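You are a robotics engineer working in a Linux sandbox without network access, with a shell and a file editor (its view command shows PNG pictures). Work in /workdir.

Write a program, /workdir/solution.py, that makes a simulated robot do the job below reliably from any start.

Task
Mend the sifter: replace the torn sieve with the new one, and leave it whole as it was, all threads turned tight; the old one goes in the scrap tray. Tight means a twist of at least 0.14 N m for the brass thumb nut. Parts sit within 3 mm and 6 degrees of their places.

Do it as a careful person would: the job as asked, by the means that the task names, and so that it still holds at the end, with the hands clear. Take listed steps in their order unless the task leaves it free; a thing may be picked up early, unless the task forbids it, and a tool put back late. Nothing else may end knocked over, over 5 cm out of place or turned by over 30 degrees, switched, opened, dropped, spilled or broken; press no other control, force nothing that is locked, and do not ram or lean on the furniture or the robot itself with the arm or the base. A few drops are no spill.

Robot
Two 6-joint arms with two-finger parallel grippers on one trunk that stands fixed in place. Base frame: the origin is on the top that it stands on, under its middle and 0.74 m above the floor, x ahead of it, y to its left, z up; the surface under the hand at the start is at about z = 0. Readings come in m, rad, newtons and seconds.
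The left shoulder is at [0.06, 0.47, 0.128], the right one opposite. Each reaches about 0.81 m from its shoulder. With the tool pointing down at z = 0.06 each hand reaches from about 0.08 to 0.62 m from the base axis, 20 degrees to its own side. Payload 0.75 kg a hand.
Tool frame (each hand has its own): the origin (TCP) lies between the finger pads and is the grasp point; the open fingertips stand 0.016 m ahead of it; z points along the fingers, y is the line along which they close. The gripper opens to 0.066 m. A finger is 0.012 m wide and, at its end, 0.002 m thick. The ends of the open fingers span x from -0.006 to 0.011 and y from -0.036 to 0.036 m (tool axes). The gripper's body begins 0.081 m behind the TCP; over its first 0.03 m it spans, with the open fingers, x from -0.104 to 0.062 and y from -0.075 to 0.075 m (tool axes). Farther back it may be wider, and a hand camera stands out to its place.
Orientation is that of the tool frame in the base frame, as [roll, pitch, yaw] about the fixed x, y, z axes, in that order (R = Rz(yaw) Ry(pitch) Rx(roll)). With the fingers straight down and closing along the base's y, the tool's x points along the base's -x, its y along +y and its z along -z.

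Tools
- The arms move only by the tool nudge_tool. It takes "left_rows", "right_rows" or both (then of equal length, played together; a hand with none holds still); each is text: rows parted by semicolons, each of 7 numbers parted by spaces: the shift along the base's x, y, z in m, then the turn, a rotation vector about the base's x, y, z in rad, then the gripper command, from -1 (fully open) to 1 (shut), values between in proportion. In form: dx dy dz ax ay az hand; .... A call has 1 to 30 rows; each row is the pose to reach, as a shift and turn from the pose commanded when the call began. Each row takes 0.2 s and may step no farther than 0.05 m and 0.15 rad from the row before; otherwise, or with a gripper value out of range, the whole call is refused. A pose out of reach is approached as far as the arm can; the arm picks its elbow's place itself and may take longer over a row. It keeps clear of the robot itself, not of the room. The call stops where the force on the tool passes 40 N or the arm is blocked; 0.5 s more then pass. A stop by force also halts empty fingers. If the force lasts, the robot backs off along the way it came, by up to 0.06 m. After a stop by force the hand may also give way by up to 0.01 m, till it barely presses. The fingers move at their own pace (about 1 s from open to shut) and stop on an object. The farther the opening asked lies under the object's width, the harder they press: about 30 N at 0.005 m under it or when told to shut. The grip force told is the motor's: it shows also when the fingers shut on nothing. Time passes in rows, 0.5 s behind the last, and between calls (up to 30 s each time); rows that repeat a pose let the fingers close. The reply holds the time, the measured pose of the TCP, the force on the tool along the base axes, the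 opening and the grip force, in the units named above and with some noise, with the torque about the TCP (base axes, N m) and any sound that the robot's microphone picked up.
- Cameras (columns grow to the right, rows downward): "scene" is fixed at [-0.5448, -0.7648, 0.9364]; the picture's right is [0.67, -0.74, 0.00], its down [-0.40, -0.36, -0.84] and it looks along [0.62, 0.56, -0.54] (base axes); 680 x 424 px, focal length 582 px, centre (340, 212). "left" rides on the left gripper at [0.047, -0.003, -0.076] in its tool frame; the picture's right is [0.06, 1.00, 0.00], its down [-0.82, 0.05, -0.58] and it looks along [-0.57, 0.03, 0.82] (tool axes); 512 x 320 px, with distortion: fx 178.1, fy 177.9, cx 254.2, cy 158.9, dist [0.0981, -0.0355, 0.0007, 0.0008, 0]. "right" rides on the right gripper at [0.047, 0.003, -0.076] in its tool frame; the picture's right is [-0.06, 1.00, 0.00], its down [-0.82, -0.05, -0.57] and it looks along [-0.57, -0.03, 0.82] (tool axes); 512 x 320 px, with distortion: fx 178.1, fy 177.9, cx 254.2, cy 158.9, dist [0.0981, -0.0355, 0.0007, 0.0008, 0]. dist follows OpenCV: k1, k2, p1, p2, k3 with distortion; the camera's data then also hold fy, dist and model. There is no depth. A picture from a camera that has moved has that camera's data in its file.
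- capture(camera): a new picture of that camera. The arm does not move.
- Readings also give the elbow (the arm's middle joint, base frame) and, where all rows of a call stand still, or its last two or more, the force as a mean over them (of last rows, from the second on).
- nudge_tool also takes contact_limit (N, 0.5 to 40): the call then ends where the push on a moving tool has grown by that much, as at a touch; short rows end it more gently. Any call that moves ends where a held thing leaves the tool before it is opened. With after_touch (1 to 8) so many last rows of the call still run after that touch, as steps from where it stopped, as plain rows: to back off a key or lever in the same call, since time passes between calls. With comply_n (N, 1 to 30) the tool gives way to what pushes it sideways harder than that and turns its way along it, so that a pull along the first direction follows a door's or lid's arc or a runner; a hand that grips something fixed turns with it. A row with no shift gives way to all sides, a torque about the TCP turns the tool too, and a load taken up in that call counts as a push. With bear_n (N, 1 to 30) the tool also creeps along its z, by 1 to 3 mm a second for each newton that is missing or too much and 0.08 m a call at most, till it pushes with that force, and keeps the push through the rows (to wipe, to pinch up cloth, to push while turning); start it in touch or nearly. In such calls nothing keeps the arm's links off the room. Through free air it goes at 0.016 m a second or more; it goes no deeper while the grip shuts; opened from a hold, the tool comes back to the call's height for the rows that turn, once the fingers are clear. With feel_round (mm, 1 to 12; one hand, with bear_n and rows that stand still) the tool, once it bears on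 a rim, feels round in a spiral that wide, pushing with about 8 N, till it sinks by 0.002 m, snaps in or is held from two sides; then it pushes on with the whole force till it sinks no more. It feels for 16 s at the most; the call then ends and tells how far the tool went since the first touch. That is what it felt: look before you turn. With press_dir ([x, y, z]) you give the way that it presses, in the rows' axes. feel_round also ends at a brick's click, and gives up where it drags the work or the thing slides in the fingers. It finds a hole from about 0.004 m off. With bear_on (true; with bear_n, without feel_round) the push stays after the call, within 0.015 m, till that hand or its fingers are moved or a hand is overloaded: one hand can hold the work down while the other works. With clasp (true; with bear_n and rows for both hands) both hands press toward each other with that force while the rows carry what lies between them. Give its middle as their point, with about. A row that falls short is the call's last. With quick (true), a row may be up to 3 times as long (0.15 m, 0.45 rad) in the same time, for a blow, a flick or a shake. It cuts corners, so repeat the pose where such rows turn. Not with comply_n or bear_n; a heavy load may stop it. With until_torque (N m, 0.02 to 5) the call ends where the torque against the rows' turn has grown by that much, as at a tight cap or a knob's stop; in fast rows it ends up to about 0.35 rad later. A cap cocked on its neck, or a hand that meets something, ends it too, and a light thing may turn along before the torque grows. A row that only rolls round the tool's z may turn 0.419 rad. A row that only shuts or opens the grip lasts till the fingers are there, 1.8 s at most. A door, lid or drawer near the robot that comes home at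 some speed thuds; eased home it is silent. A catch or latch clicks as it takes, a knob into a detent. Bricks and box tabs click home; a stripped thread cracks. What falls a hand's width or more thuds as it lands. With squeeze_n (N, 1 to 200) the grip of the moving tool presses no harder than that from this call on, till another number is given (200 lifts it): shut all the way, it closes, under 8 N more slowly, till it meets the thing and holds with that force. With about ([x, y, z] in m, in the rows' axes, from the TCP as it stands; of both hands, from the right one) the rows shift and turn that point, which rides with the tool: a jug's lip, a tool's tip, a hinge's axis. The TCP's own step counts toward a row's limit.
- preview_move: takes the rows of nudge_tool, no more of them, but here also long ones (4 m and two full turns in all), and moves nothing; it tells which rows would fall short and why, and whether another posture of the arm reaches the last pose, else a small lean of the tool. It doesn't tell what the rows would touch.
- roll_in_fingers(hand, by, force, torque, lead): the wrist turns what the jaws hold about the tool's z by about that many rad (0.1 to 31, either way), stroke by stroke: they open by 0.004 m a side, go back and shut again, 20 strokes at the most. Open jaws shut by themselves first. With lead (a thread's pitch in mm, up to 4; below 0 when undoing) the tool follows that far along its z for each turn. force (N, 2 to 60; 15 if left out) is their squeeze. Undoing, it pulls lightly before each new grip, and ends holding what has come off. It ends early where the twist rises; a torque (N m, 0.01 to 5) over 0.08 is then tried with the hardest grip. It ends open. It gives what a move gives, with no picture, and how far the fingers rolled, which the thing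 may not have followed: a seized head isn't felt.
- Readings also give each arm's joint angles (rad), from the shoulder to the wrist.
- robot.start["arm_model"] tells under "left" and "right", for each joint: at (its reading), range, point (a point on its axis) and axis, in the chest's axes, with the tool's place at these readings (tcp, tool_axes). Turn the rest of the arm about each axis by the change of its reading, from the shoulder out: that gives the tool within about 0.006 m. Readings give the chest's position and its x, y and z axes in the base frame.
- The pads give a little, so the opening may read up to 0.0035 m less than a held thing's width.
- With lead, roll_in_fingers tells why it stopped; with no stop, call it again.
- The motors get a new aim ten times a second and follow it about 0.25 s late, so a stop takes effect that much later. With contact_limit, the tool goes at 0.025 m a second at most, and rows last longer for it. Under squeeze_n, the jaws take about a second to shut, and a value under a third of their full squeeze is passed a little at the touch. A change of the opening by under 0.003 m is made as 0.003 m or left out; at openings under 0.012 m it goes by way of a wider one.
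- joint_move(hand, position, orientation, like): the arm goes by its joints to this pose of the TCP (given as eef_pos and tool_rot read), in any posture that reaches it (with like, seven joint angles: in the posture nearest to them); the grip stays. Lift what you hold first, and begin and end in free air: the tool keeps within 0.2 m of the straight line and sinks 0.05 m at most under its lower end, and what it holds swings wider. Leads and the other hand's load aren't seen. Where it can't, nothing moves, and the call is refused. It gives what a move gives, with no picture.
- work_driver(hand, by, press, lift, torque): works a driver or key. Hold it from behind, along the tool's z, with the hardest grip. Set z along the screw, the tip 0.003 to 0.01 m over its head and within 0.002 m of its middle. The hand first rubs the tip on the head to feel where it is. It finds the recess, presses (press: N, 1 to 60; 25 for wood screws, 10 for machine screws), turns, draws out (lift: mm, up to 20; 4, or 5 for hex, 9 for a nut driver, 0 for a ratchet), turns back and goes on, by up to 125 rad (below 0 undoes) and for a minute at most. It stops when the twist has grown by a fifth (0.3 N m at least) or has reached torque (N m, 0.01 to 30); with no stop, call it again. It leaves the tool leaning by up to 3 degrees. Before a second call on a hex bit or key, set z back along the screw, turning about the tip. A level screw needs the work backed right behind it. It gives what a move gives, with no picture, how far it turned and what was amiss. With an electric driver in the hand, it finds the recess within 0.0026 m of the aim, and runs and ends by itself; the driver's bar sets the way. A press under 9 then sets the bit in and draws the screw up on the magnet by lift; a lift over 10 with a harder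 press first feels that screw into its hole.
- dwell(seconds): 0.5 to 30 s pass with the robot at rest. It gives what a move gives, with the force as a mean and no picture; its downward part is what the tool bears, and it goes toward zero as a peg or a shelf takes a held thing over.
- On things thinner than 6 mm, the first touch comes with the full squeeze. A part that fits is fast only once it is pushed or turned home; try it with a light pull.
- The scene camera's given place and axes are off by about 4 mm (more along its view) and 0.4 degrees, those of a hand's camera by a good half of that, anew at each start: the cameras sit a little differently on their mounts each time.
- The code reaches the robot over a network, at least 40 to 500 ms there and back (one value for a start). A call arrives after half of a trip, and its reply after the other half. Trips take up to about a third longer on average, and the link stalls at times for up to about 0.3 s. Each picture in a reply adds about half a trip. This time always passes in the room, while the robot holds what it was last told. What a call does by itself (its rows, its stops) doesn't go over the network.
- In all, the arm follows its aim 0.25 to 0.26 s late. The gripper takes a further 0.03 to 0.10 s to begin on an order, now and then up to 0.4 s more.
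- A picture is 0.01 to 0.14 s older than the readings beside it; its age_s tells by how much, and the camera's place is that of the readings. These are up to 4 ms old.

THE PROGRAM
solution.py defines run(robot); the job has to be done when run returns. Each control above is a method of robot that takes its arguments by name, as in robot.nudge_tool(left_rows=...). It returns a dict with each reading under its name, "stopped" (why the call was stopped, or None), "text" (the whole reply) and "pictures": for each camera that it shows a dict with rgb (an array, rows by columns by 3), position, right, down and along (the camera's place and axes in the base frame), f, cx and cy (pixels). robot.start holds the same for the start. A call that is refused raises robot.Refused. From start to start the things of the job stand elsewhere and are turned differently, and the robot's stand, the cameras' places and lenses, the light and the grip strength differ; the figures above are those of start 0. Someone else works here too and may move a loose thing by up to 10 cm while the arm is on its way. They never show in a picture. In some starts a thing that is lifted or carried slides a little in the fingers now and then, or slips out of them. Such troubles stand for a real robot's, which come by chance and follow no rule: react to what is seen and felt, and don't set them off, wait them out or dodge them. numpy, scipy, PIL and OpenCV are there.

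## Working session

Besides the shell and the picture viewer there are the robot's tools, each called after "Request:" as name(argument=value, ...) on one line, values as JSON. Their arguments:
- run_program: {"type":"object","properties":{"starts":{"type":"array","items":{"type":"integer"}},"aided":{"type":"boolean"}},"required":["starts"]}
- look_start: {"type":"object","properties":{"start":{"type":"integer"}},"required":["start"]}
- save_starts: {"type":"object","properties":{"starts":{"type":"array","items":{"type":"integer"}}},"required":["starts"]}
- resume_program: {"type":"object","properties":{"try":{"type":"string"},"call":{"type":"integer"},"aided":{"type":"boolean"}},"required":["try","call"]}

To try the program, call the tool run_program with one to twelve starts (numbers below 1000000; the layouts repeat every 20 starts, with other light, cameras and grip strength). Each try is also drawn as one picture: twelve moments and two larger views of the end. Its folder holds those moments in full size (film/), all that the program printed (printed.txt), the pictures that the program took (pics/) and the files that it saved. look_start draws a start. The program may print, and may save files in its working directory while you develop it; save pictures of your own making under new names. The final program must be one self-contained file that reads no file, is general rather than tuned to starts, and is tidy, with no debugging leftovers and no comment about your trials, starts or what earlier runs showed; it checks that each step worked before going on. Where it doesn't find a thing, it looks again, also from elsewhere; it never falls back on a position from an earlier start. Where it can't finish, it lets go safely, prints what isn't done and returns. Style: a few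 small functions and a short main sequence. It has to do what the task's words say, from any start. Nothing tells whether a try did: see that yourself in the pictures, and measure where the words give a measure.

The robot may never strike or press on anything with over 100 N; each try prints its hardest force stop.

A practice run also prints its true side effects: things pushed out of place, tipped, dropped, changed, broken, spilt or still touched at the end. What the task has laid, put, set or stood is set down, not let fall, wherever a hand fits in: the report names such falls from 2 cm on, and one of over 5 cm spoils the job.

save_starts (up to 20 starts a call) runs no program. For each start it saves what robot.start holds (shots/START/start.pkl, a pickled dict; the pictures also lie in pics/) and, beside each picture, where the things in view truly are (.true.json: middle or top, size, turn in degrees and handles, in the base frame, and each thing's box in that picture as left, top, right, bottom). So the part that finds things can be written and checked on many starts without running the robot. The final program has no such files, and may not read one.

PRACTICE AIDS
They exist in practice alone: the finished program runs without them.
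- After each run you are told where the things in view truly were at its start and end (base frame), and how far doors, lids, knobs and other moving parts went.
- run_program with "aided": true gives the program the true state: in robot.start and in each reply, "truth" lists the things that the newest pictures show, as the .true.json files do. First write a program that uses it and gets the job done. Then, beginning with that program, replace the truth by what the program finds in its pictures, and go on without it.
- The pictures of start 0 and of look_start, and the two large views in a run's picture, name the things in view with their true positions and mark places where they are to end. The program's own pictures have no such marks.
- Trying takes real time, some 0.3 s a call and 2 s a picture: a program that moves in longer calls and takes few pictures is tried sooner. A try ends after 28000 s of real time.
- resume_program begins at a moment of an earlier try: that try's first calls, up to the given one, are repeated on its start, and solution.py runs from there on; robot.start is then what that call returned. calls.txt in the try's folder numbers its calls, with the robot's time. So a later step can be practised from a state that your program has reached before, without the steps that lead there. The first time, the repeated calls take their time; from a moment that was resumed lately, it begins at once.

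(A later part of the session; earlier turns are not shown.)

```bash
cd /workdir && wc -l main.py && sed -n 1,420p main.py
```

```text
1268 main.py
"""Mends the sifter: nut and sweeper off, torn sieve into the tray, new sieve in, all put back."""
from collections import namedtuple
from contextlib import contextmanager, suppress
from dataclasses import dataclass, replace

import cv2
import numpy as np
from scipy.optimize import minimize
from scipy.spatial.transform import Rotation as Rot

UP = np.array([0.0, 0.0, 1.0])
FLAT = np.array([1.0, 1.0, 0.0])
LEVEL = Rot.identity()
DOWN = Rot.from_euler("xyz", [np.pi, 0, np.pi])

EDGE, STEP, BAR = 0, 1, 2  # outline marks: any edge, dark-to-light edge, middle of a yellow bar
FIXED, FIRM, LOOSE, FREE = 1e8, 3e4, 1e3, 1e2  # how firmly a fit keeps the tilt that it was given

TIP = 0.0165  # fingertips ahead of the TCP
JOINTS = [0, 1, 3, 4, 5, 6]  # the readings that belong to real joints
PLAY = np.array([0.0035, 0.012, 0.007, 0.003, 0.003, 0.004])  # lag of each joint behind its command
SWING = 2.6  # the wrist rolls this far to each side
RIM_HEIGHT = 0.1046
POST = 0.0324  # top of the post above the rim
THREAD = 0.006  # rise of the nut until it is free
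LAST_TURNS = 0.0045  # with more rise than this it may come free in one stroke
SEATED = 0.002  # with less rise than this it may be on its seat
BLADES = (30, 150, 270)  # directions of the sweeper's blades in degrees; its crank is at 90
CARRY = 0.175  # height at which anything passes over the sifter
TIGHT = 0.14  # the twist that the nut must have


class Stuck(Exception):
    """The job cannot go on."""


class Slipped(Exception):
    """The hand has lost its part, or did not get it."""


# ---------------------------------------------------------------- shapes

def unit(v):
    return v / (np.linalg.norm(v, axis=-1, keepdims=True) + 1e-12)


def apart(a, b):
    return np.linalg.norm((a - b) * FLAT, axis=-1)


def turn(angle):
    return Rot.from_rotvec(angle * UP)


def leaning(yaw, lean):
    """A hand whose fingers close level and lean from the vertical, the camera's side going down."""
    return turn(yaw) * Rot.from_euler("y", -lean) * DOWN


def yaw_of(rot):
    x = rot.apply([1.0, 0, 0])
    return np.arctan2(x[1], x[0])


def angle_between(a, b):
    return np.arctan2(np.linalg.norm(np.cross(a, b)), a @ b)


def swing(a, b):
    """The least rotation that takes direction a to direction b."""
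    return Rot.from_rotvec(unit(np.cross(a, b)) * angle_between(a, b))


def ramp(x, low, high):
    return np.clip(2 * (x - low) / (high - low) - 1, -1, 1)


def ring(radius, height, n=16, kind=EDGE, width=0.0):
    """Marks along a circle. A mark is a row: point, tangent, kind, and how far outside a second edge runs."""
    a = np.linspace(0, 2 * np.pi, n, endpoint=False)
    c, s, one = np.cos(a), np.sin(a), np.ones(n)
    return np.c_[radius * c, radius * s, height * one, -s, c, 0 * one, kind * one, width * one]


def line(a, b, n, kind):
    return np.c_[np.linspace(a, b, n), np.tile(unit(b - a), (n, 1)), np.full(n, kind), np.zeros(n)]


def square(half, n=8):
    corners = np.array([[1, 1, 0], [-1, 1, 0], [-1, -1, 0], [1, -1, 0], [1, 1, 0]]) * half
    return np.vstack([line(a, b, n + 2, EDGE)[1:-1] for a, b in zip(corners, corners[1:])])


def spokes(degrees, inner, outer, height, n):
    ways = [np.array([np.cos(a), np.sin(a), 0]) for a in np.radians(degrees)]
    return np.vstack([line(inner * w + height * UP, outer * w + height * UP, n, BAR) for w in ways])


def hole(radius):
    """Paint for a dark bore in a lighter face."""
    return [("light", 0.4, ring(radius + 0.003, 0, 8)), ("light", -0.4, ring(radius - 0.002, 0, 8))]


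def barrel(radius, *heights):
    return np.vstack([ring(radius, height, 8 + int(800 * radius))[:, :3] for height in heights])


def block(degrees, radii, heights, thick):
    """Points of an upright slab that runs out from the axis."""
    grid = np.meshgrid(np.linspace(*radii, 2 + int(np.ptp(radii) / 0.012)), [-thick / 2, thick / 2], heights)
    return turn(np.radians(degrees)).apply(np.stack(grid, -1).reshape(-1, 3))


def finger(width, side):
    """Corners of a finger's silhouette in the tool frame."""
    corners = [[0.0129, 0.0088, -0.0035], [0.0089, 0, TIP], [-0.0014, 0, TIP], [-0.0117, 0.0026, -0.0135]]
    return (np.array(corners) + [0, width / 2, 0]) * [1, side, 1]


def clearance(points, grip):
    """How far a hand at this grip keeps from these points; negative if it meets one."""
    x, y, z = grip.rot.inv().apply(points - grip.pos).T
    back, out = TIP - z, np.abs(y) - grip.opening / 2
    fingers = [-back, -0.002 - 0.35 * back - x, x - 0.009 - 0.2 * back, -0.007 - out, out - 0.002 - 0.44 * back]
    housing = [z + 0.077, -0.108 - x, x - 0.074, np.abs(y) - 0.079]
    return min(np.max(fingers, 0).min(), np.max(housing, 0).min())


@dataclass(eq=False)
class Part:
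    """A thing of the job. Its origin is the middle of the top of its hub or rim."""
    name: str
    radius: float
    foot: float  # its lowest point below the origin
    paint: list  # (tone, weight, marks): what it looks like from afar, the hub's colour first
    bulk: np.ndarray  # points that the hand has to keep clear of
    outline: np.ndarray = None  # its edges, for measuring from near
    pieces: list = ()  # its yellow body as convex pieces, for finding it when it has fallen over
    hub: float = 0.0  # length of its hub
    seat: float = 0.0  # its origin above the rim when it sits on the post
    grip: float = 0.0  # how far the fingertips reach below the origin
    period: float = 0.0  # the turn in degrees after which it looks the same; 0 if it is round
    hover: tuple = (0.06, 0.02)  # the fingertips' heights above the origin for measuring it
    goal: str = ""  # where it has to end
    twin: "Part" = None  # the part that it could be taken for
    done: bool = False
    on_post: bool = False
    dropped: bool = False  # it fell, and has not been set down since
    pos: np.ndarray = None
    rot: Rot = LEVEL
    heading: float = 0.0  # how it was turned on the post, None until that is seen
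    rest: np.ndarray = None  # where it may be stood
    tried: tuple = ()  # the grips with which it was to be picked up after a fall

    @property
    def wide(self):
        """Whether it hides the sifter's rim when held over it."""
        return self.radius > 0.065

    @property
    def slant(self):
        return angle_between(UP, self.rot.apply(UP))

    @property
    def points(self):
        return self.pos + self.rot.apply(self.bulk)


Fit = namedtuple("Fit", "merit share pos rot")  # share: the part of the marks that agree with the picture
Grip = namedtuple("Grip", "cost pos rot opening")
Things = namedtuple("Things", "stand tray nut sweeper torn new")


def make_things():
    sieve = np.vstack([ring(0.014, 0, 40), ring(0.0053, 0, 16), ring(0.0665, -0.0345, 160, width=-0.0055)])
    bars = np.vstack([spokes([90], 0.02, 0.042, -0.009, 10), spokes(BLADES, 0.038, 0.055, -0.047, 10)])
    disc = np.vstack([barrel(0.014, 0, -0.02), barrel(0.0665, -0.0345)])
    head_and_collar = [barrel(0.014, 0, -0.0105), barrel(0.0062, -0.0105, -0.014)]
    pieces = [barrel(0.014, 0, -0.02), block(90, (0.012, 0.06), (-0.0115, -0.0065), 0.009)]
    for way in BLADES:
        pieces += [block(way, (0.012, 0.0295), (-0.0185, -0.0135), 0.005),
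                   block(way, (0.0245, 0.0295), (-0.016, -0.028, -0.04), 0.005),
                   block(way, (0.02, 0.06), (-0.04, -0.054), 0.003)]
    stand = Part("sifter", 0.082, RIM_HEIGHT,
                 [("light", 0.8, ring(0.072, 0, 32)), ("light", -0.8, ring(0.066, 0, 32)),
                  ("grey", 0.4, ring(0.072, 0, 32)), ("grey", -0.2, ring(0.078, 0, 32)),
                  ("grey", -0.1, ring(0.088, 0))],
                 np.vstack([barrel(0.07, 0, -0.015, -0.03), barrel(0.08, -0.05, -0.07, -0.09),
                            barrel(0.014, 0, -0.015, -0.03), barrel(0.004, 0.01, 0.02, POST)]),
                 ring(0.0699, 0, 200, STEP, 0.0038), hover=(0.1, 0.06))
    tray = Part("scrap tray", 0.13, 0.03,
                [("red", 0.3, square(0.08)), ("red", 0.3, square(0.09)), ("red", -0.2, square(0.095)),
                 ("red", -0.2, square(0.11))],
                square(0.091, 30)[:, :3], period=90, hover=(0.17,))
    nut = Part("thumb nut", 0.014, 0.014,
               [("brass", 0.5, ring(0.01, 0)), ("grey", -0.3, ring(0.023, 0)), ("brass", -0.2, ring(0.023, 0)),
                *hole(0.0032)],
               np.vstack(head_and_collar),
               np.vstack([ring(0.014, 0, 60), ring(0.0032, 0, 20), ring(0.014, -0.0105, 60)]), head_and_collar,
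               hub=0.014, seat=0.0344, grip=0.0095, on_post=True, goal="back on the post and tight")
    sweeper = Part("sweeper", 0.062, 0.054,
                   [("yellow", 0.2, ring(0.01, 0, 8)), ("yellow", 0.2, bars[:10:2]), ("yellow", 0.3, bars[10::3]),
                    ("grey", -0.2, ring(0.07, -0.05, 8)), *hole(0.0055)],
                   np.vstack([*pieces, block(90, (0.049, 0.061), (0.004, 0.014), 0.012)]),
                   np.vstack([ring(0.014, 0, 60), ring(0.0055, 0, 24), bars]), pieces,
                   hub=0.02, seat=0.0194, grip=0.011, period=360, heading=None, on_post=True,
                   goal="back on the new sieve")
    torn = Part("torn sieve", 0.0665, 0.04,
                [("grey", -0.1, ring(0.01, 0)), ("pale", 0.9, ring(0.054, -0.035, 24)),
                 ("pale", -0.9, ring(0.072, -0.035, 24)), *hole(0.0053)],
                disc, sieve, hub=0.04, seat=-0.0006, grip=0.02, on_post=True, goal="in the scrap tray")
    new = Part("new sieve", 0.0665, 0.04,
               [("blue", 0.4, ring(0.01, 0)), ("grey", 0.3, ring(0.06, -0.035, 24)),
                ("grey", -0.3, ring(0.074, -0.035, 24))],
               disc, sieve, hub=0.04, seat=-0.0006, grip=0.02, goal="in the sifter")
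    nut.twin, sweeper.twin, torn.twin, new.twin = sweeper, nut, new, torn
    return Things(stand, tray, nut, sweeper, torn, new)


# ---------------------------------------------------------------- pictures

class View:
    """A hand camera's picture, taken from `place` with the picture's axes as columns of `axes`."""

    def __init__(self, picture, place, axes):
        self.place, self.axes, self.lens = place, axes, picture["dist"]
        self.focal = np.array([picture["f"], picture["fy"]])
        self.centre = np.array([picture["cx"], picture["cy"]])
        self.rgb = cv2.GaussianBlur(np.asarray(picture["rgb"], np.float32), (0, 0), 0.7)
        self.clear = np.pad(np.ones(np.subtract(self.rgb.shape[:2], 4), np.float32), 2)
        r, g, b = np.moveaxis(np.log(self.rgb + 10), 2, 0)
        self.tone = {"yellow": ramp(g - b, 0.42, 0.7), "red": ramp(r - g, 0.33, 0.48), "blue": ramp(b - r, 0.2, 0.5),
                     "grey": ramp(np.hypot(r - g, g - b - 0.03), 0.27, 0.15), "pale": ramp(r - b, 0.7, 0.0), "light": g}
        glare = ramp(self.rgb[..., 1], 210, 240)
        self.tone["brass"] = np.maximum(self.tone["yellow"], glare)
        self.tone["body"] = np.maximum(ramp(2 * g - r - b, 0.22, 0.42), np.minimum(glare, 0))

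    def project(self, points):
        x, y, z = np.moveaxis((points - self.place) @ self.axes, -1, 0)
        x, y = x / np.maximum(z, 1e-3), y / np.maximum(z, 1e-3)
        r = np.minimum(x * x + y * y, 2.6)
        k1, k2, p1, p2, k3 = self.lens
        gain = 1 + r * (k1 + r * (k2 + r * k3))
        return np.stack([x * gain + 2 * p1 * x * y + p2 * (r + 2 * x * x),
                         y * gain + p1 * (r + 2 * y * y) + 2 * p2 * x * y], -1) * self.focal + self.centre

    @staticmethod
    def sample(image, pixels):
        return cv2.remap(image, pixels.astype(np.float32), None, cv2.INTER_LINEAR)

    def seen(self, pixels):
        return self.sample(self.clear, pixels[None])[0] > 0.99

    def hide(self, polygon):
        polygon = np.clip(polygon, -2000, 2000).round().astype(np.int32)
        cv2.fillPoly(self.clear, [polygon], 0)
        cv2.polylines(self.clear, [polygon], True, 0, 4)

    def hide_body(self, points):
        self.hide(cv2.convexHull(self.project(points).astype(np.float32)))

    def search(self, paint, around, half, rots):
        """Best score, place and rotation for a paint within a level square."""
        span = np.linspace(-half, half, 1 + 2 * min(round(half / 0.002), 80 if len(rots) == 1 else 36))
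        grid = around + np.stack(np.meshgrid(span, span, [0.0]), -1).reshape(-1, 3)
        tones = {tone: np.dstack([self.tone[tone] * self.clear, self.clear]) for tone, _, _ in paint}
        found = []
        for rot in rots:
            score, shown = 0, 1
            for tone, weight, marks in paint:
                total, share = self.sample(tones[tone], self.project(grid[:, None] + rot.apply(marks[:, :3]))).mean(1).T
                score, shown = score + weight * total / (share + 1e-6), np.minimum(shown, share)
            score = score * np.clip(shown / 0.3 - 0.7, 0, 1)
            found.append((score.max(), grid[score.argmax()], rot))
        return max(found, key=lambda f: f[0])

    def trace(self, outline, pos, rot, reach):
        """Looks for each mark within `reach` pixels across its line."""
        points, tangents, bars = pos + rot.apply(outline[:, :3]), rot.apply(outline[:, 3:6]), outline[:, 6] == BAR
        pixels = self.project(points)
        second = self.project(points + np.cross(tangents, rot.apply(UP)) * outline[:, 7:])
        normals = unit(self.project(points + 1e-4 * tangents) - pixels)[:, ::-1] * [-1, 1]
        steps = np.arange(-reach, reach + 0.01, 0.25)
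        across = normals[:, None] * steps[:, None]

        def rise(start):
            middle, half = start[:, None] + across, normals[:, None] / 2
            return self.sample(self.rgb, middle + half) - self.sample(self.rgb, middle - half)

        own, other = rise(pixels), rise(second)
        own = np.where(outline[:, 6:7] == STEP, np.maximum(own.mean(2), 0), np.sqrt(np.mean(own ** 2, 2)))
        other = np.where(outline[:, 7:] == 0, own, np.sqrt(np.mean(other ** 2, 2)))
        strength = (np.sqrt(own) + np.sqrt(other)) ** 2 / 4
        if bars.any():
            yellow = cv2.GaussianBlur(self.tone["yellow"], (0, 0), 2.5)
            strength[bars] = 20 * self.sample(yellow, pixels[bars, None] + across[bars]) + 15
        best = np.argmax(strength * (1 - 0.4 * ~bars[:, None] * (steps / reach) ** 2), 1)
        peak = strength[np.arange(len(best)), best]
        weight = (np.abs(steps - steps[best, None]) < 1.3) * np.maximum(strength - 0.6 * peak[:, None], 0)
        found = pixels + normals * (weight @ steps / (weight.sum(1) + 1e-9))[:, None]
        visible = self.seen(pixels) & self.seen(second)
        ok = visible & self.seen(found) & (peak > 2) & (best > 0) & (best < len(steps) - 1)
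        return found, normals, peak, visible, ok

    def fit(self, outline, pos, rot, stiff, reaches=(6, 4, 3, 2)):
        """Fits an outline to the picture, starting from a pose."""
        eye = rot.inv().apply(self.place - pos)
        at_top = outline[:, :3] + (eye - outline[:, :3]) * outline[:, 2:3] / (outline[:, 2:3] - eye[2])
        behind_hub = (outline[:, 2] < -0.008) & (apart(at_top, 0) < 0.0155)
        outline = outline[~behind_hub]
        prior, x = np.array([100, 100, 100, stiff, stiff, FREE if BAR in outline[:, 6] else FIXED]), np.zeros(6)

        def pose(x):
            return pos + x[:3], rot * Rot.from_rotvec(x[3:])

        def miss(x):
            p, r = pose(x)
            return np.sum((self.project(p + r.apply(outline[ok, :3])) - found[ok]) * normals[ok], 1)

        for reach in reaches:
            found, normals, peak, visible, ok = self.trace(outline, *pose(x), reach)
            if ok.sum() < 12:
                return Fit(0.0, 0.0, pos, rot)
            for _ in range(4):
                m = miss(x)
                jac = np.stack([(miss(x + d) - m) / 1e-5 for d in np.eye(6) * 1e-5], 1)
                trusted = jac.T / (1 + (m / (0.2 * reach)) ** 2)
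                x = x - np.linalg.solve(trusted @ jac + np.diag(prior), trusted @ m + prior * x)
        agree = (np.abs(miss(x)) < 0.7) / max(visible.sum(), len(outline) / 5)
        return Fit(agree @ np.sqrt(peak[ok]), agree.sum(), *pose(x))

    def best_fit(self, outline, guesses, stiff):
        return max((self.fit(outline, pos, rot, stiff) for pos, rot in guesses), key=lambda fit: fit.merit)

    def overlap(self, pieces):
        """How much more of the silhouette of these convex pieces is yellow than not, and its size, in pixels."""
        silhouette = np.zeros(self.clear.shape, np.uint8)
        pixels = (8 * self.project(np.vstack(pieces))).astype(np.int32)
        for corners in np.split(pixels, np.cumsum([len(piece) for piece in pieces[:-1]], dtype=int)):
            cv2.fillConvexPoly(silhouette, cv2.convexHull(corners), 1, shift=3)
        inside = np.flatnonzero(silhouette.view(bool))
        return self.tone["body"].take(inside) @ self.clear.take(inside), len(inside)

    def along_ray(self, pos, heights):
        """Points that look like `pos` but lie higher or lower."""
        ray = (self.place - pos) / (self.place - pos)[2]
        return [pos + ray * height for height in heights]


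def fit_body(views, part, pos, rot, step, tries, ways=np.eye(6)):
    """Shifts and turns a part along these ways until its silhouette covers the most yellow in these views."""
    middle = part.bulk.mean(0)

    def pose(x):
        shift, spin = np.split(x @ ways, 2)
        turned = rot * Rot.from_rotvec(spin / part.radius)
        return pos + shift + rot.apply(middle) - turned.apply(middle), turned

    def cover(x):
        shift, turned = pose(x)
        pieces = [shift + piece @ turned.as_matrix().T for piece in part.pieces]
        return np.sum([view.overlap(pieces) for view in views], 0)

    options = {"initial_simplex": step * np.eye(len(ways) + 1, len(ways), -1), "maxfev": tries}
    best = minimize(lambda x: -cover(x)[0], np.zeros(len(ways)), method="Nelder-Mead", options=options).x
    yellow, area = cover(best)
    return Fit(yellow, yellow / (area + 1), *pose(best))


def search_body(views, part, low, high):
    """The best fit of a part in any attitude, starting from the most yellow spots within a box."""
    rng = np.random.default_rng(0)
    spots = rng.uniform(low, high, (30000, 1, 3))
    blurred = [cv2.GaussianBlur(view.tone["yellow"] * view.clear, (0, 0), 120 * part.radius) for view in views]
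    yellow = sum(view.sample(image, view.project(spots))[:, 0] for view, image in zip(views, blurred))
    starts = zip(spots[np.argsort(-yellow)[:50].repeat(30), 0], Rot.random(1500, random_state=rng))
    fits = [fit_body(views, part, spot - rot.apply(part.bulk.mean(0)), rot, 0, 1) for spot, rot in starts]
    for keep, thirds, step, tries in ((80, 1, 0.012, 80), (8, 3, 0.008, 200), (3, 1, 0.003, 300)):
        fits = [fit_body(views, part, fit.pos, fit.rot * turn(k * 2 * np.pi / 3), step, tries)
                for fit in sorted(fits, key=lambda fit: -fit.merit)[:keep] for k in range(thirds)]
    return max(fits, key=lambda fit: fit.merit)


# ---------------------------------------------------------------- arms

class Arm:
    """One arm. Poses are its readings, with the lean of the readings against the true vertical taken out."""

    def __init__(self, robot, side):
        self.robot, self.side, self.sign = robot, side, 1 if side == "left" else -1
        self.model, self.chest = robot.start["arm_model"][side], np.array(robot.start["chest position"])
        self.note(robot.start)
        self.shoulder = np.array([0.06, 0.47 * self.sign, 0.128])
        self.camera = np.array([0.047, -0.003 * self.sign, -0.075])
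        self.hand = -1.0
        self.aim = -UP  # commanded direction of the fingers
        self.slack = np.zeros(6)  # how far each joint's command leads the joint
        self.tilt = LEVEL  # correction of the readings
        self.floor = 0.0  # height of the table in the readings
        self.load = None  # the held part; `hold` is its pose in the tool frame
        self.hold = None
        self.clamped = 0.0  # the opening when it was taken

    def note(self, reply):
        def reading(name):
            return np.array(reply[f"{self.side}_{name}"])
        self.pos, self.read = reading("eef_pos"), Rot.from_euler("xyz", reading("tool_rot"))
        self.joints, self.width = reading("joint angles")[JOINTS], float(reading("width"))
        self.resting = reading("wrist_force")[2] > 15
        self.reply = reply  #dbg

    @property
    def rot(self):
        return self.tilt * self.read

    def forward(self, joints):
        """Place, rotation and Jacobian of the tool at these joint angles."""
        at, points, axes = (np.array(self.model[key])[JOINTS] for key in ("at", "point", "axis"))
        rot, shift = LEVEL, self.chest
        for i, angle in enumerate(joints - at):
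```

```bash
cd /workdir && sed -n 420,860p main.py
```

```text
        for i, angle in enumerate(joints - at):
            axes[i], points[i] = rot.apply(unit(axes[i])), rot.apply(points[i]) + shift
            joint = Rot.from_rotvec(axes[i] * angle)
            rot, shift = joint * rot, joint.apply(shift - points[i]) + points[i]
        pos = rot.apply(self.model["tcp"]) + shift
        return pos, rot, np.vstack([np.cross(axes, pos - points).T, axes.T])

    def jacobian_after(self, step):
        joints = self.joints.copy()
        pos, rot, jac = self.forward(joints)
        goal, goal_rot = pos + step[:3], Rot.from_rotvec(step[3:]) * rot
        for _ in range(12):
            rest = np.r_[goal - pos, (goal_rot * rot.inv()).as_rotvec()]
            joints += np.clip(np.linalg.solve(jac.T @ jac + 1e-4 * np.eye(6), jac.T @ rest), -0.3, 0.3)
            pos, rot, jac = self.forward(joints)
        return jac

    def attitude(self, *places, yaw=0.0):
        """Fingers down and camera to the outside, leaning just enough to reach all these places."""
        for lean in np.arange(0, 0.75, 0.05):
            wrist = 0.2 * np.array([0, self.sign * np.sin(lean), np.cos(lean)])
            if all(np.linalg.norm(place + wrist - self.shoulder) < 0.58 for place in places):
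                break
        return leaning(yaw - self.sign * np.pi / 2, lean)

    def written(self, rows):
        return {f"{self.side}_rows": ";".join(" ".join(f"{v:.5f}" for v in [*row, self.hand]) for row in rows)}

    def send(self, rows, **options):
        """Plays rows; gives the reason if they were stopped."""
        sag = self.aim - self.read.apply(UP)
        reply = self.robot.nudge_tool(**self.written(rows), **options)
        self.note(reply)
        self.aim = Rot.from_rotvec(rows[-1][3:]).apply(self.aim)
        if reply["stopped"]: log("    stopped:", reply["stopped"], self.pos * 1e3, reply[self.side + "_wrist_force"])  #dbg
        stopped = reply["stopped"] or ""
        if "now the measured one" in stopped or angle_between(self.aim, self.read.apply(UP)) > 0.06:
            self.aim, self.slack = unit(self.read.apply(UP) + sag.clip(-0.02, 0.02)), np.zeros(6)
        if self.load and self.width < self.clamped - 0.007:
            raise Slipped
        return stopped

    def gap(self, pos, rot):
        return np.r_[pos - self.pos, (self.tilt.inv() * rot * self.read.inv()).as_rotvec()]

    def reaches(self, rot, *places):
        reply = self.robot.preview_move(**self.written([self.gap(pos, rot) for pos in places]))
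        return "fall short" not in reply["text"]

    def blocked(self, pos, rot, limits):
        """Moves slowly to a pose; tells whether something is in the way. Friction may pass the lower limits."""
        return all(self.move(pos, rot, pace=0.005, contact_limit=limit) for limit in limits)

    def move(self, pos, rot=None, pace=0.03, **options):
        """Moves in a straight line, allowing for the lag of joints that turn round."""
        gap = self.gap(pos, self.rot if rot is None else rot)
        jac = self.jacobian_after(gap)
        change = np.linalg.lstsq(jac, gap, rcond=None)[0]
        moving = np.abs(change) > [0.002, 0.003, 0.004, 0.004, 0.004, 0.006]
        take = moving * (0.8 * PLAY * np.sign(change) - self.slack)
        self.slack += take
        n = int(np.clip(np.ceil(max(np.linalg.norm(gap[:3]) / pace, np.linalg.norm(gap[3:]) / 0.11)), 1, 29))
        return self.send([gap * min(k / n, 1) + jac @ take for k in range(1, n + 2)], **options)

    def trim(self, goal, within, point=np.zeros(3)):
        """Brings a point of the tool over a place with the wrist alone, which has the least lag."""
        for _ in range(5):
            off = (goal - self.pos - self.rot.apply(point))[:2]
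            if np.linalg.norm(off) < within:
                break
            wrist = self.forward(self.joints)[2][:, 3:5]
            change = np.linalg.solve((wrist[:3] + np.cross(wrist[3:].T, self.rot.apply(point)).T)[:2], off)
            take = (np.abs(change) > 0.001) * (0.002 * np.sign(change) - self.slack[3:5])
            self.slack[3:5] += take
            self.send([wrist @ np.clip(0.8 * change + take, -0.03, 0.03)] * 2)
        log("    trimmed", (goal - self.pos - self.rot.apply(point)) * 1e3)  #dbg

    def settle(self, pos, rot, within):
        """Closes in on a pose, unless the hand comes to rest on something."""
        for _ in range(4):
            for _ in range(4):
                gap = self.gap(pos, rot)
                if self.resting:
                    return
                if np.linalg.norm(gap[:2]) < 0.0015 and abs(gap[2]) < 0.0015 and np.linalg.norm(gap[3:]) < 0.012:
                    break
                self.move(pos, rot)
            self.trim(pos, within)
            if abs(pos[2] - self.pos[2]) < 0.003:
                return

    def travel(self, pos, rot, height=0.2, **options):
        """Goes to a pose, crossing over no lower than `height`."""
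        if apart(pos, self.pos) > 0.04 or (rot * self.rot.inv()).magnitude() > 0.8:
            above = self.pos * FLAT + height * UP
            if self.pos[2] < height - 0.01:
                self.move(above, self.rot if self.load else self.attitude(above))
            if pos[2] < height - 0.01:
                self.move(pos * FLAT + height * UP, rot)
        self.move(pos, rot, **options)

    def go_home(self):
        self.travel(np.array([0.2, 0.3 * self.sign, 0.3]), DOWN, 0.22)

    def wound(self):
        """How far the wrist is rolled from its middle, about the fingers' direction."""
        return self.joints[5] * np.sign(self.forward(self.joints)[2][3:, 5] @ self.aim)

    def roll(self, angle, pace=0.41, **options):
        n = int(np.ceil(abs(angle) / pace)) or 1
        return self.send([np.r_[0, 0, 0, self.aim * angle * k / n] for k in range(1, n + 1)], **options)

    def wind(self, to):
        """Rolls the open hand to a wrist angle. A wobble shows how far `aim` was off, and corrects it."""
        aim, before, angle = self.aim, self.read.apply(UP), to - self.wound()
        self.roll(angle)
        wobble = self.read.apply(UP) - before
        log("  wobble", wobble * 1e3, "%.1f" % angle)  #dbg
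        if abs(angle) > 1.5 and np.linalg.norm(wobble) > 0.017:
            self.aim = unit(aim + (wobble - np.cross(aim, wobble) / np.tan(angle / 2)) / 2)

    def open(self, width):
        self.load, self.hand = None, 1 - 2 * width / 0.066
        self.send([np.zeros(6)] * 2)

    def let_go(self, rise):
        self.open(0.05)
        self.move(self.pos + rise * UP, pace=0.012)

    def shut(self, force, least=0.02, most=0.032):
        """Shuts the fingers, by default on something as wide as a nut or hub."""
        self.hand = 1.0
        self.send([np.zeros(6)] * 2, squeeze_n=force)
        self.clamped = self.width
        if not least <= self.width < most:
            raise Slipped

    def take(self, part, *widths):
        self.shut(20, *widths)
        self.load, self.hold = part, (self.rot.inv().apply(part.pos - self.pos), self.rot.inv() * part.rot)

    def load_pose(self):
        return self.pos + self.rot.apply(self.hold[0]), self.rot * self.hold[1]

    def snap(self):
        picture = self.robot.capture(camera=self.side)["pictures"][self.side]
        axes = self.tilt * Rot.from_matrix(np.array([picture["right"], picture["down"], picture["along"]]).T)
        return View(picture, self.pos + self.rot.apply(self.camera), axes.as_matrix())

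    def look(self):
        """A view with the fingers masked."""
        view = self.snap()
        for side in (1, -1):
            back, a, b, heel = view.project(self.pos + self.rot.apply(finger(self.width, side)))
            back, heel, far = a + 2.6 * (back - a), b + 6 * (heel - b), [900 * side, 0]
            view.hide(np.array([back + far, back, a, b, heel, heel + far]))
        return view

    def calibrate(self):
        """Finds where the camera sits on the hand from the outline of the fingertips; tells whether it did."""
        view, outline = self.snap(), []
        for side in (1, -1):
            corners = finger(self.width, side)[::side]
            outline += [line(a, b, n, STEP)[2:-1] for a, b, n in zip(corners, corners[1:], (24, 12, 24))]
        shifts = self.rot.apply(0.004 * np.mgrid[-2:3, -2:3, 0:1].reshape(3, -1).T)
        _, share, pos, _ = view.best_fit(np.vstack(outline), [(self.pos + shift, self.rot) for shift in shifts], FIXED)
        if share > 0.6:
            self.camera = self.camera - self.rot.inv().apply(pos - self.pos)
        log("camera", self.side, self.camera * 1e3, "%.2f" % share)  #dbg
        return share > 0.6

    def carrying(self, pos, rot):
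        """The tool pose that puts the held part at this pose."""
        tool = rot * self.hold[1].inv()
        return pos - tool.apply(self.hold[0]), tool

    def look_at_load(self):
        """Measures how the part lies in the fingers; gives the view with the part masked."""
        view, part = self.look(), self.load
        pos, rot = self.load_pose()
        fit = view.fit(part.outline, pos, rot, LOOSE, (4, 3, 2))
        if fit.share < 0.7:
            pivot = self.pos + self.rot.apply([0.003, 0, 0.01])
            turns = [Rot.from_rotvec(self.rot.apply([0, angle, 0])) for angle in (0, -0.15, 0.15, -0.35, 0.35)]
            guesses = [(pivot + t.apply(pos - pivot) - sunk * UP, t * rot)
                       for t in turns for sunk in (0, 0.004, 0.008, -0.004)]
            fit = view.best_fit(part.outline, guesses, LOOSE)
        if fit.share > 0.45:
            pos, rot = fit.pos, fit.rot
            self.hold = self.rot.inv().apply(pos - self.pos), self.rot.inv() * rot
        log("  held", part.name, "q %.2f" % fit.share, self.hold[0] * 1e3, rot.as_rotvec(degrees=True), "w %.4f" % self.width)  #dbg
        part.pos = pos
        view.hide_body(pos + rot.apply(part.outline[part.outline[:, 6] != BAR, :3]))
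        return view


# ---------------------------------------------------------------- finding things

def rotations(part, step):
    return [turn(a) for a in np.radians(np.arange(-part.period / 2, part.period / 2, step))] or [LEVEL]


def look_for(arm, part):
    """A view in which the thing's twin is masked."""
    view = arm.look()
    if part.twin and part.twin.pos is not None:
        view.hide_body(part.twin.points)
    return view


def glimpse(arm, part, things, around, half):
    """Looks for a thing standing on the table within `half` of a place; gives the view if it is there."""
    view, stand = look_for(arm, part), things.stand
    if part is not stand:
        view.hide_body(stand.pos + np.vstack([barrel(0.082, -RIM_HEIGHT), barrel(0.075, 0), barrel(0.06, 0.035)]))
    floors = (0, -0.008, 0.008) if arm.tilt is LEVEL else (arm.floor,)
    score, pos, rot = max((view.search(part.paint, around * FLAT + (floor + part.foot) * UP, half, rotations(part, 5))
                           for floor in floors), key=lambda found: found[0])
    log("  glimpse", part.name, "s %.2f" % score, pos * 1e3, "%.0f" % np.degrees(yaw_of(rot)))  #dbg
    if score > 0.45:
        part.pos, part.rot = pos, rot
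        return view


def measure(view, part, stiff, *hints):
    """Refines the pose of a thing from near; tells whether its outline is there."""
    places = [*view.along_ray(part.pos, (0, -0.007, 0.007)), *hints]
    fit = view.best_fit(part.outline, [(place, part.rot) for place in places], stiff)
    again = view.best_fit(part.outline, [(fit.pos + step, part.rot) for step in ring(0.004, 0, 4)[:, :3]], stiff)
    _, share, pos, rot = max(fit, again, key=lambda fit: fit.merit)
    log("  measure", part.name, "q %.2f" % share, pos * 1e3, rot.as_rotvec(degrees=True))  #dbg
    found = share > 0.55 and abs(pos[2] - part.pos[2]) < 0.018
    if found:
        part.pos, part.rot = pos, rot
    return found


def measure_leaning(view, sieve):
    """Measures a sieve that lies tilted on something; tells whether its outline is there."""
    hub = view.search([sieve.paint[0], *hole(0.0053)], sieve.pos, 0.03, [LEVEL])[1]
    tilts = np.vstack([ring(angle, 0, int(36 * angle) + 2)[:, :3] for angle in (0.13, 0.26, 0.39, 0.52)])
    guesses = [(pos, Rot.from_rotvec(tilt)) for pos in view.along_ray(hub, (0.008, 0.02, 0.032)) for tilt in tilts]
    _, share, pos, rot = view.best_fit(sieve.outline, guesses, FREE)
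    log("  leaning", sieve.name, "q %.2f" % share, pos * 1e3, rot.as_rotvec(degrees=True))  #dbg
    if share > 0.65:
        sieve.pos, sieve.rot = pos, rot
    return share > 0.65


def shows_collar(view, nut):
    """Whether the nut's upper face has the dark ring of its collar."""
    ways = turn(np.arctan2(*(view.place - nut.pos)[1::-1]) + np.linspace(-0.9, 0.9, 9)[:, None]).apply([1.0, 0, 0])
    spots = nut.pos + np.arange(0.003, 0.0111, 0.0005)[:, None, None] * ways
    light = view.sample(view.tone["light"], view.project(spots)).mean(1)
    beside = np.minimum(np.maximum.accumulate(light), np.maximum.accumulate(light[::-1])[::-1])
    log("  collar %.3f" % (beside - light).max())  #dbg
    return (beside - light).max() > 0.06


def upside_down(arm, nut):
    """Looks at the nut under the hand from above and from a slant."""
    for out in (0, 0.03, 0.03):
        arm.move(arm.pos + arm.rot.apply([out, 0, 0]))
        view = arm.look()
        if measure(view, nut, FIRM) and shows_collar(view, nut):
            return True
    return False


def level(arm, stand):
    """Takes the sifter's measured axis as the true vertical."""
    fix = swing(stand.rot.apply(UP), UP)
    arm.tilt = fix * arm.tilt
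    stand.pos, stand.rot = arm.pos + fix.apply(stand.pos - arm.pos), LEVEL
    arm.floor = stand.pos[2] - RIM_HEIGHT
    log("  level", arm.side, stand.pos * 1e3, arm.tilt.as_rotvec(degrees=True))  #dbg


def close_in(arm, part, things, heights):
    """Lowers the open hand over a thing, measuring it at each height; tells whether it stayed in sight."""
    for height in heights:
        over = part.pos * FLAT + (arm.floor + part.foot + part.radius * part.slant + TIP + height) * UP
        arm.travel(over, arm.attitude(over, yaw=yaw_of(part.rot)), contact_limit=20)
        before, stiff = part.pos, FREE if part is things.stand else FIRM
        view = glimpse(arm, part, things, before, 0.04)
        if not view:
            return False
        if part is not things.tray and not measure(view, part, stiff, before):
            if not (part in (things.torn, things.new) and measure_leaning(view, part)):
                return False
        if part is things.stand:
            level(arm, part)
    return True


def vantages(arm, part):
    """Hand poses to look from, each with the square to search: near the last known place first, then all over."""
    if part.pos is not None:
        for out, height in ((0.4 * part.radius, 0.23), (0.11, 0.26), (-0.07, 0.26)):
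            pos = part.pos * FLAT + [0, out * arm.sign, height]
            yield pos, arm.attitude(pos), part.pos, 0.14
    for x, y in ((0.24, 0.13), (0.1, 0.22), (0.3, 0.3), (0.18, 0.06)):
        yield np.array([x, y * arm.sign, 0.29]), DOWN, np.array([0.22, 0.12 * arm.sign, 0]), 0.26


def find(arm, part, things):
    """Finds a thing that stands on the table, and ends with the hand over it."""
    known, attitude = part.pos, part.rot
    near = known is not None and apart(known, arm.pos) < 0.03 and arm.pos[2] < part.foot + part.hover[0] + TIP
    if near and close_in(arm, part, things, part.hover[-1:]):
        return
    part.pos = known
    for pos, rot, around, half in 2 * list(vantages(arm, part)):
        arm.travel(pos, rot)
        if glimpse(arm, part, things, around, half) and close_in(arm, part, things, part.hover):
            return
    part.pos, part.rot = known, attitude
    raise Stuck(f"the {part.name} was not found")


def look_fallen(arm, part, things):
    """A view for finding a fallen part, and by how much it was shifted to agree with the sifter if it shows that."""
    view, stand = look_for(arm, part), things.stand
    _, share, pos, _ = view.fit(stand.outline, stand.pos, LEVEL, FIXED)
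    shift = (stand.pos - pos) * (share > 0.6 and apart(stand.pos, arm.pos) < 0.13)
    view.place = view.place + shift
    view.hide_body(stand.pos + barrel(0.005, 0, POST))
    if part is things.nut:
        view.hide_body(stand.pos + barrel(0.014, 0, -0.03))
    return view, shift


def seek_fallen(arm, part, things, around, half, height):
    """Looks from four sides for a part in any attitude within `half` of a place; tells whether it is there."""
    views, around = [], around * FLAT + arm.floor * UP
    for x, out in ((1, 0.3), (0, 1.1), (-1, 0.3), (0, -0.3)):
        pos = around + np.array([x, out * arm.sign, 0]) * (0.035 + half / 4) + height * UP
        arm.travel(pos, arm.attitude(pos), height)
        views.append(look_fallen(arm, part, things)[0])
    front = things.stand.pos[0] + 0.1  # the leaflet stands beyond
    high = np.minimum(around + [half, half, 0.16], [front, 1, 1])
    _, share, pos, rot = search_body(views, part, around - half * FLAT, high)
    log("  fallen", part.name, "q %.2f" % share, pos * 1e3, "axis", rot.apply(UP))  #dbg
    if share < 0.2 or pos[0] > front or pos[2] < arm.floor - 0.015:
        return False
    part.pos, part.rot = pos, rot
    if part is things.nut:  # if it lies on a face, its outline tells that better than its silhouette
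        flat = replace(part, pos=part.points.mean(0) + part.hub / 2 * UP, rot=LEVEL)
        if sum(measure(view, flat, FIRM) for view in views) > 1:
            part.pos, part.rot = flat.pos, LEVEL
    return True


def seen_on_post(view, part, stand):
    """Whether a part sits on the post; if so, notes its pose."""
    seat = stand.pos + part.seat * UP
    rot = view.search(part.paint, seat, 0, rotations(part, 3))[2]
    guesses = [(seat + rise * UP, rot) for rise in (0, 0.003, 0.006, 0.012, 0.02)]
    _, share, pos, rot = view.best_fit(part.outline, guesses, FIRM)
    colour = view.search(part.paint[:1], pos - 0.6 * part.hub * UP, 0, [rot])[0]
    log("  on post?", part.name, "q %.2f s %.2f" % (share, colour), (pos - seat) * 1e3, "%.1f" % np.degrees(yaw_of(rot)))  #dbg
    part.on_post = share > 0.55 and colour > 0 and apart(pos, seat) < 0.003 and pos[2] > seat[2] - 0.006
    if part.on_post:
        part.pos, part.rot = stand.pos * FLAT + pos[2] * UP, rot
    return part.on_post


# ---------------------------------------------------------------- handling

def grip_point(part, rot, spot=None):
    """Where the TCP is when a hand turned like this holds the part at a spot, by default its hub."""
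    spot = -part.grip / 2 * UP if spot is None else spot
    pos = part.pos + part.rot.apply(spot) - rot.apply([0.003, 0, TIP - part.grip / 2])
    tips = pos + rot.apply(np.vstack([finger(0.035, 1), finger(0.035, -1)]))
    return pos + max(part.points[:, 2].min() + 0.002 - tips[:, 2].min(), 0) * UP


def obstacles(arm, part, things):
    table = np.mgrid[-0.1:0.5:0.007, -0.45:0.45:0.007, 0:1].reshape(3, -1).T + arm.floor * UP
    trunk = barrel(0.055, *np.arange(0.02, 0.15, 0.02))
    return np.vstack([table, trunk, *(thing.points for thing in things if thing is not part and thing.pos is not None)])


def choose(arm, grips, points, rise):
    """A grip that is cheap, clear of the points and in reach."""
    def rank(grip):
        return grip.cost + np.interp(clearance(points, grip), [-0.01, 0, 0.008], [10, 2, 0])

    for grip in sorted(grips, key=rank)[:400]:
        if arm.reaches(grip.rot, grip.pos + rise * UP, grip.pos):
            log("  chose %.2f" % grip.cost, "clear %.1f" % (1e3 * clearance(points, grip)), grip.pos * 1e3, "z", grip.rot.apply(UP), "x", grip.rot.apply([1, 0, 0]), grip.opening)  #dbg
            return grip
    raise Stuck("a part lies out of reach")


def lifting_attitude(arm, part, stand):
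    """An attitude in which the hand can carry the part high, where it is and over the sifter."""
    height = arm.floor + CARRY + part.foot - part.grip + TIP
    return arm.attitude(*(place * FLAT + height * UP for place in (part.pos, stand.pos)), yaw=yaw_of(part.rot))


def upright_grips(arm, part, stand):
    for angle in np.linspace(-1.2, 1.2, 13):
        rot = turn(angle) * lifting_attitude(arm, part, stand)
        yield Grip(abs(angle), grip_point(part, rot), rot, 0.042)


def has_room(arm, part, things):
    """Whether the hand can get at a standing part from above."""
    points = obstacles(arm, part, things)
    return any(clearance(points, grip) > 0.001 and arm.reaches(grip.rot, grip.pos + 0.03 * UP, grip.pos)
               for grip in upright_grips(arm, part, things.stand))


def choose_grip(arm, part, things, grips, rise):
    """A grip that keeps clear of the other things and of the part's own limbs."""
    limbs = part.points[apart(part.bulk, 0) > 0.015]
    return choose(arm, grips, np.vstack([obstacles(arm, part, things), limbs]), rise)


def pick(arm, part, things):
    """Takes a part by its hub from above and lifts it high enough to pass over the sifter."""
    rot = lifting_attitude(arm, part, things.stand)
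    if not part.on_post:
        part.rest = part.pos - (arm.floor + part.foot) * UP
        if part.wide:
            rot = swing(UP, part.rot.apply(UP)) * rot
        else:
            rot = choose_grip(arm, part, things, upright_grips(arm, part, things.stand), 0.03).rot
    pos = grip_point(part, rot)
    lifted = pos + (arm.floor + CARRY + part.foot - part.pos[2]) * UP
    log("pick", part.name, arm.side, pos * 1e3)  #dbg
    arm.move(pos + part.rot.apply((part.grip + 0.008) * UP), rot)
    arm.move(pos + 0.001 * UP, rot, pace=0.008)
    arm.settle(pos, rot, 0.001)
    arm.take(part)
    arm.look_at_load()
    if part.on_post and arm.blocked(lifted, rot, (14, 18, 22)):
        raise Slipped
    arm.move(lifted, rot, pace=0.015)
    part.on_post = part.dropped = False
```

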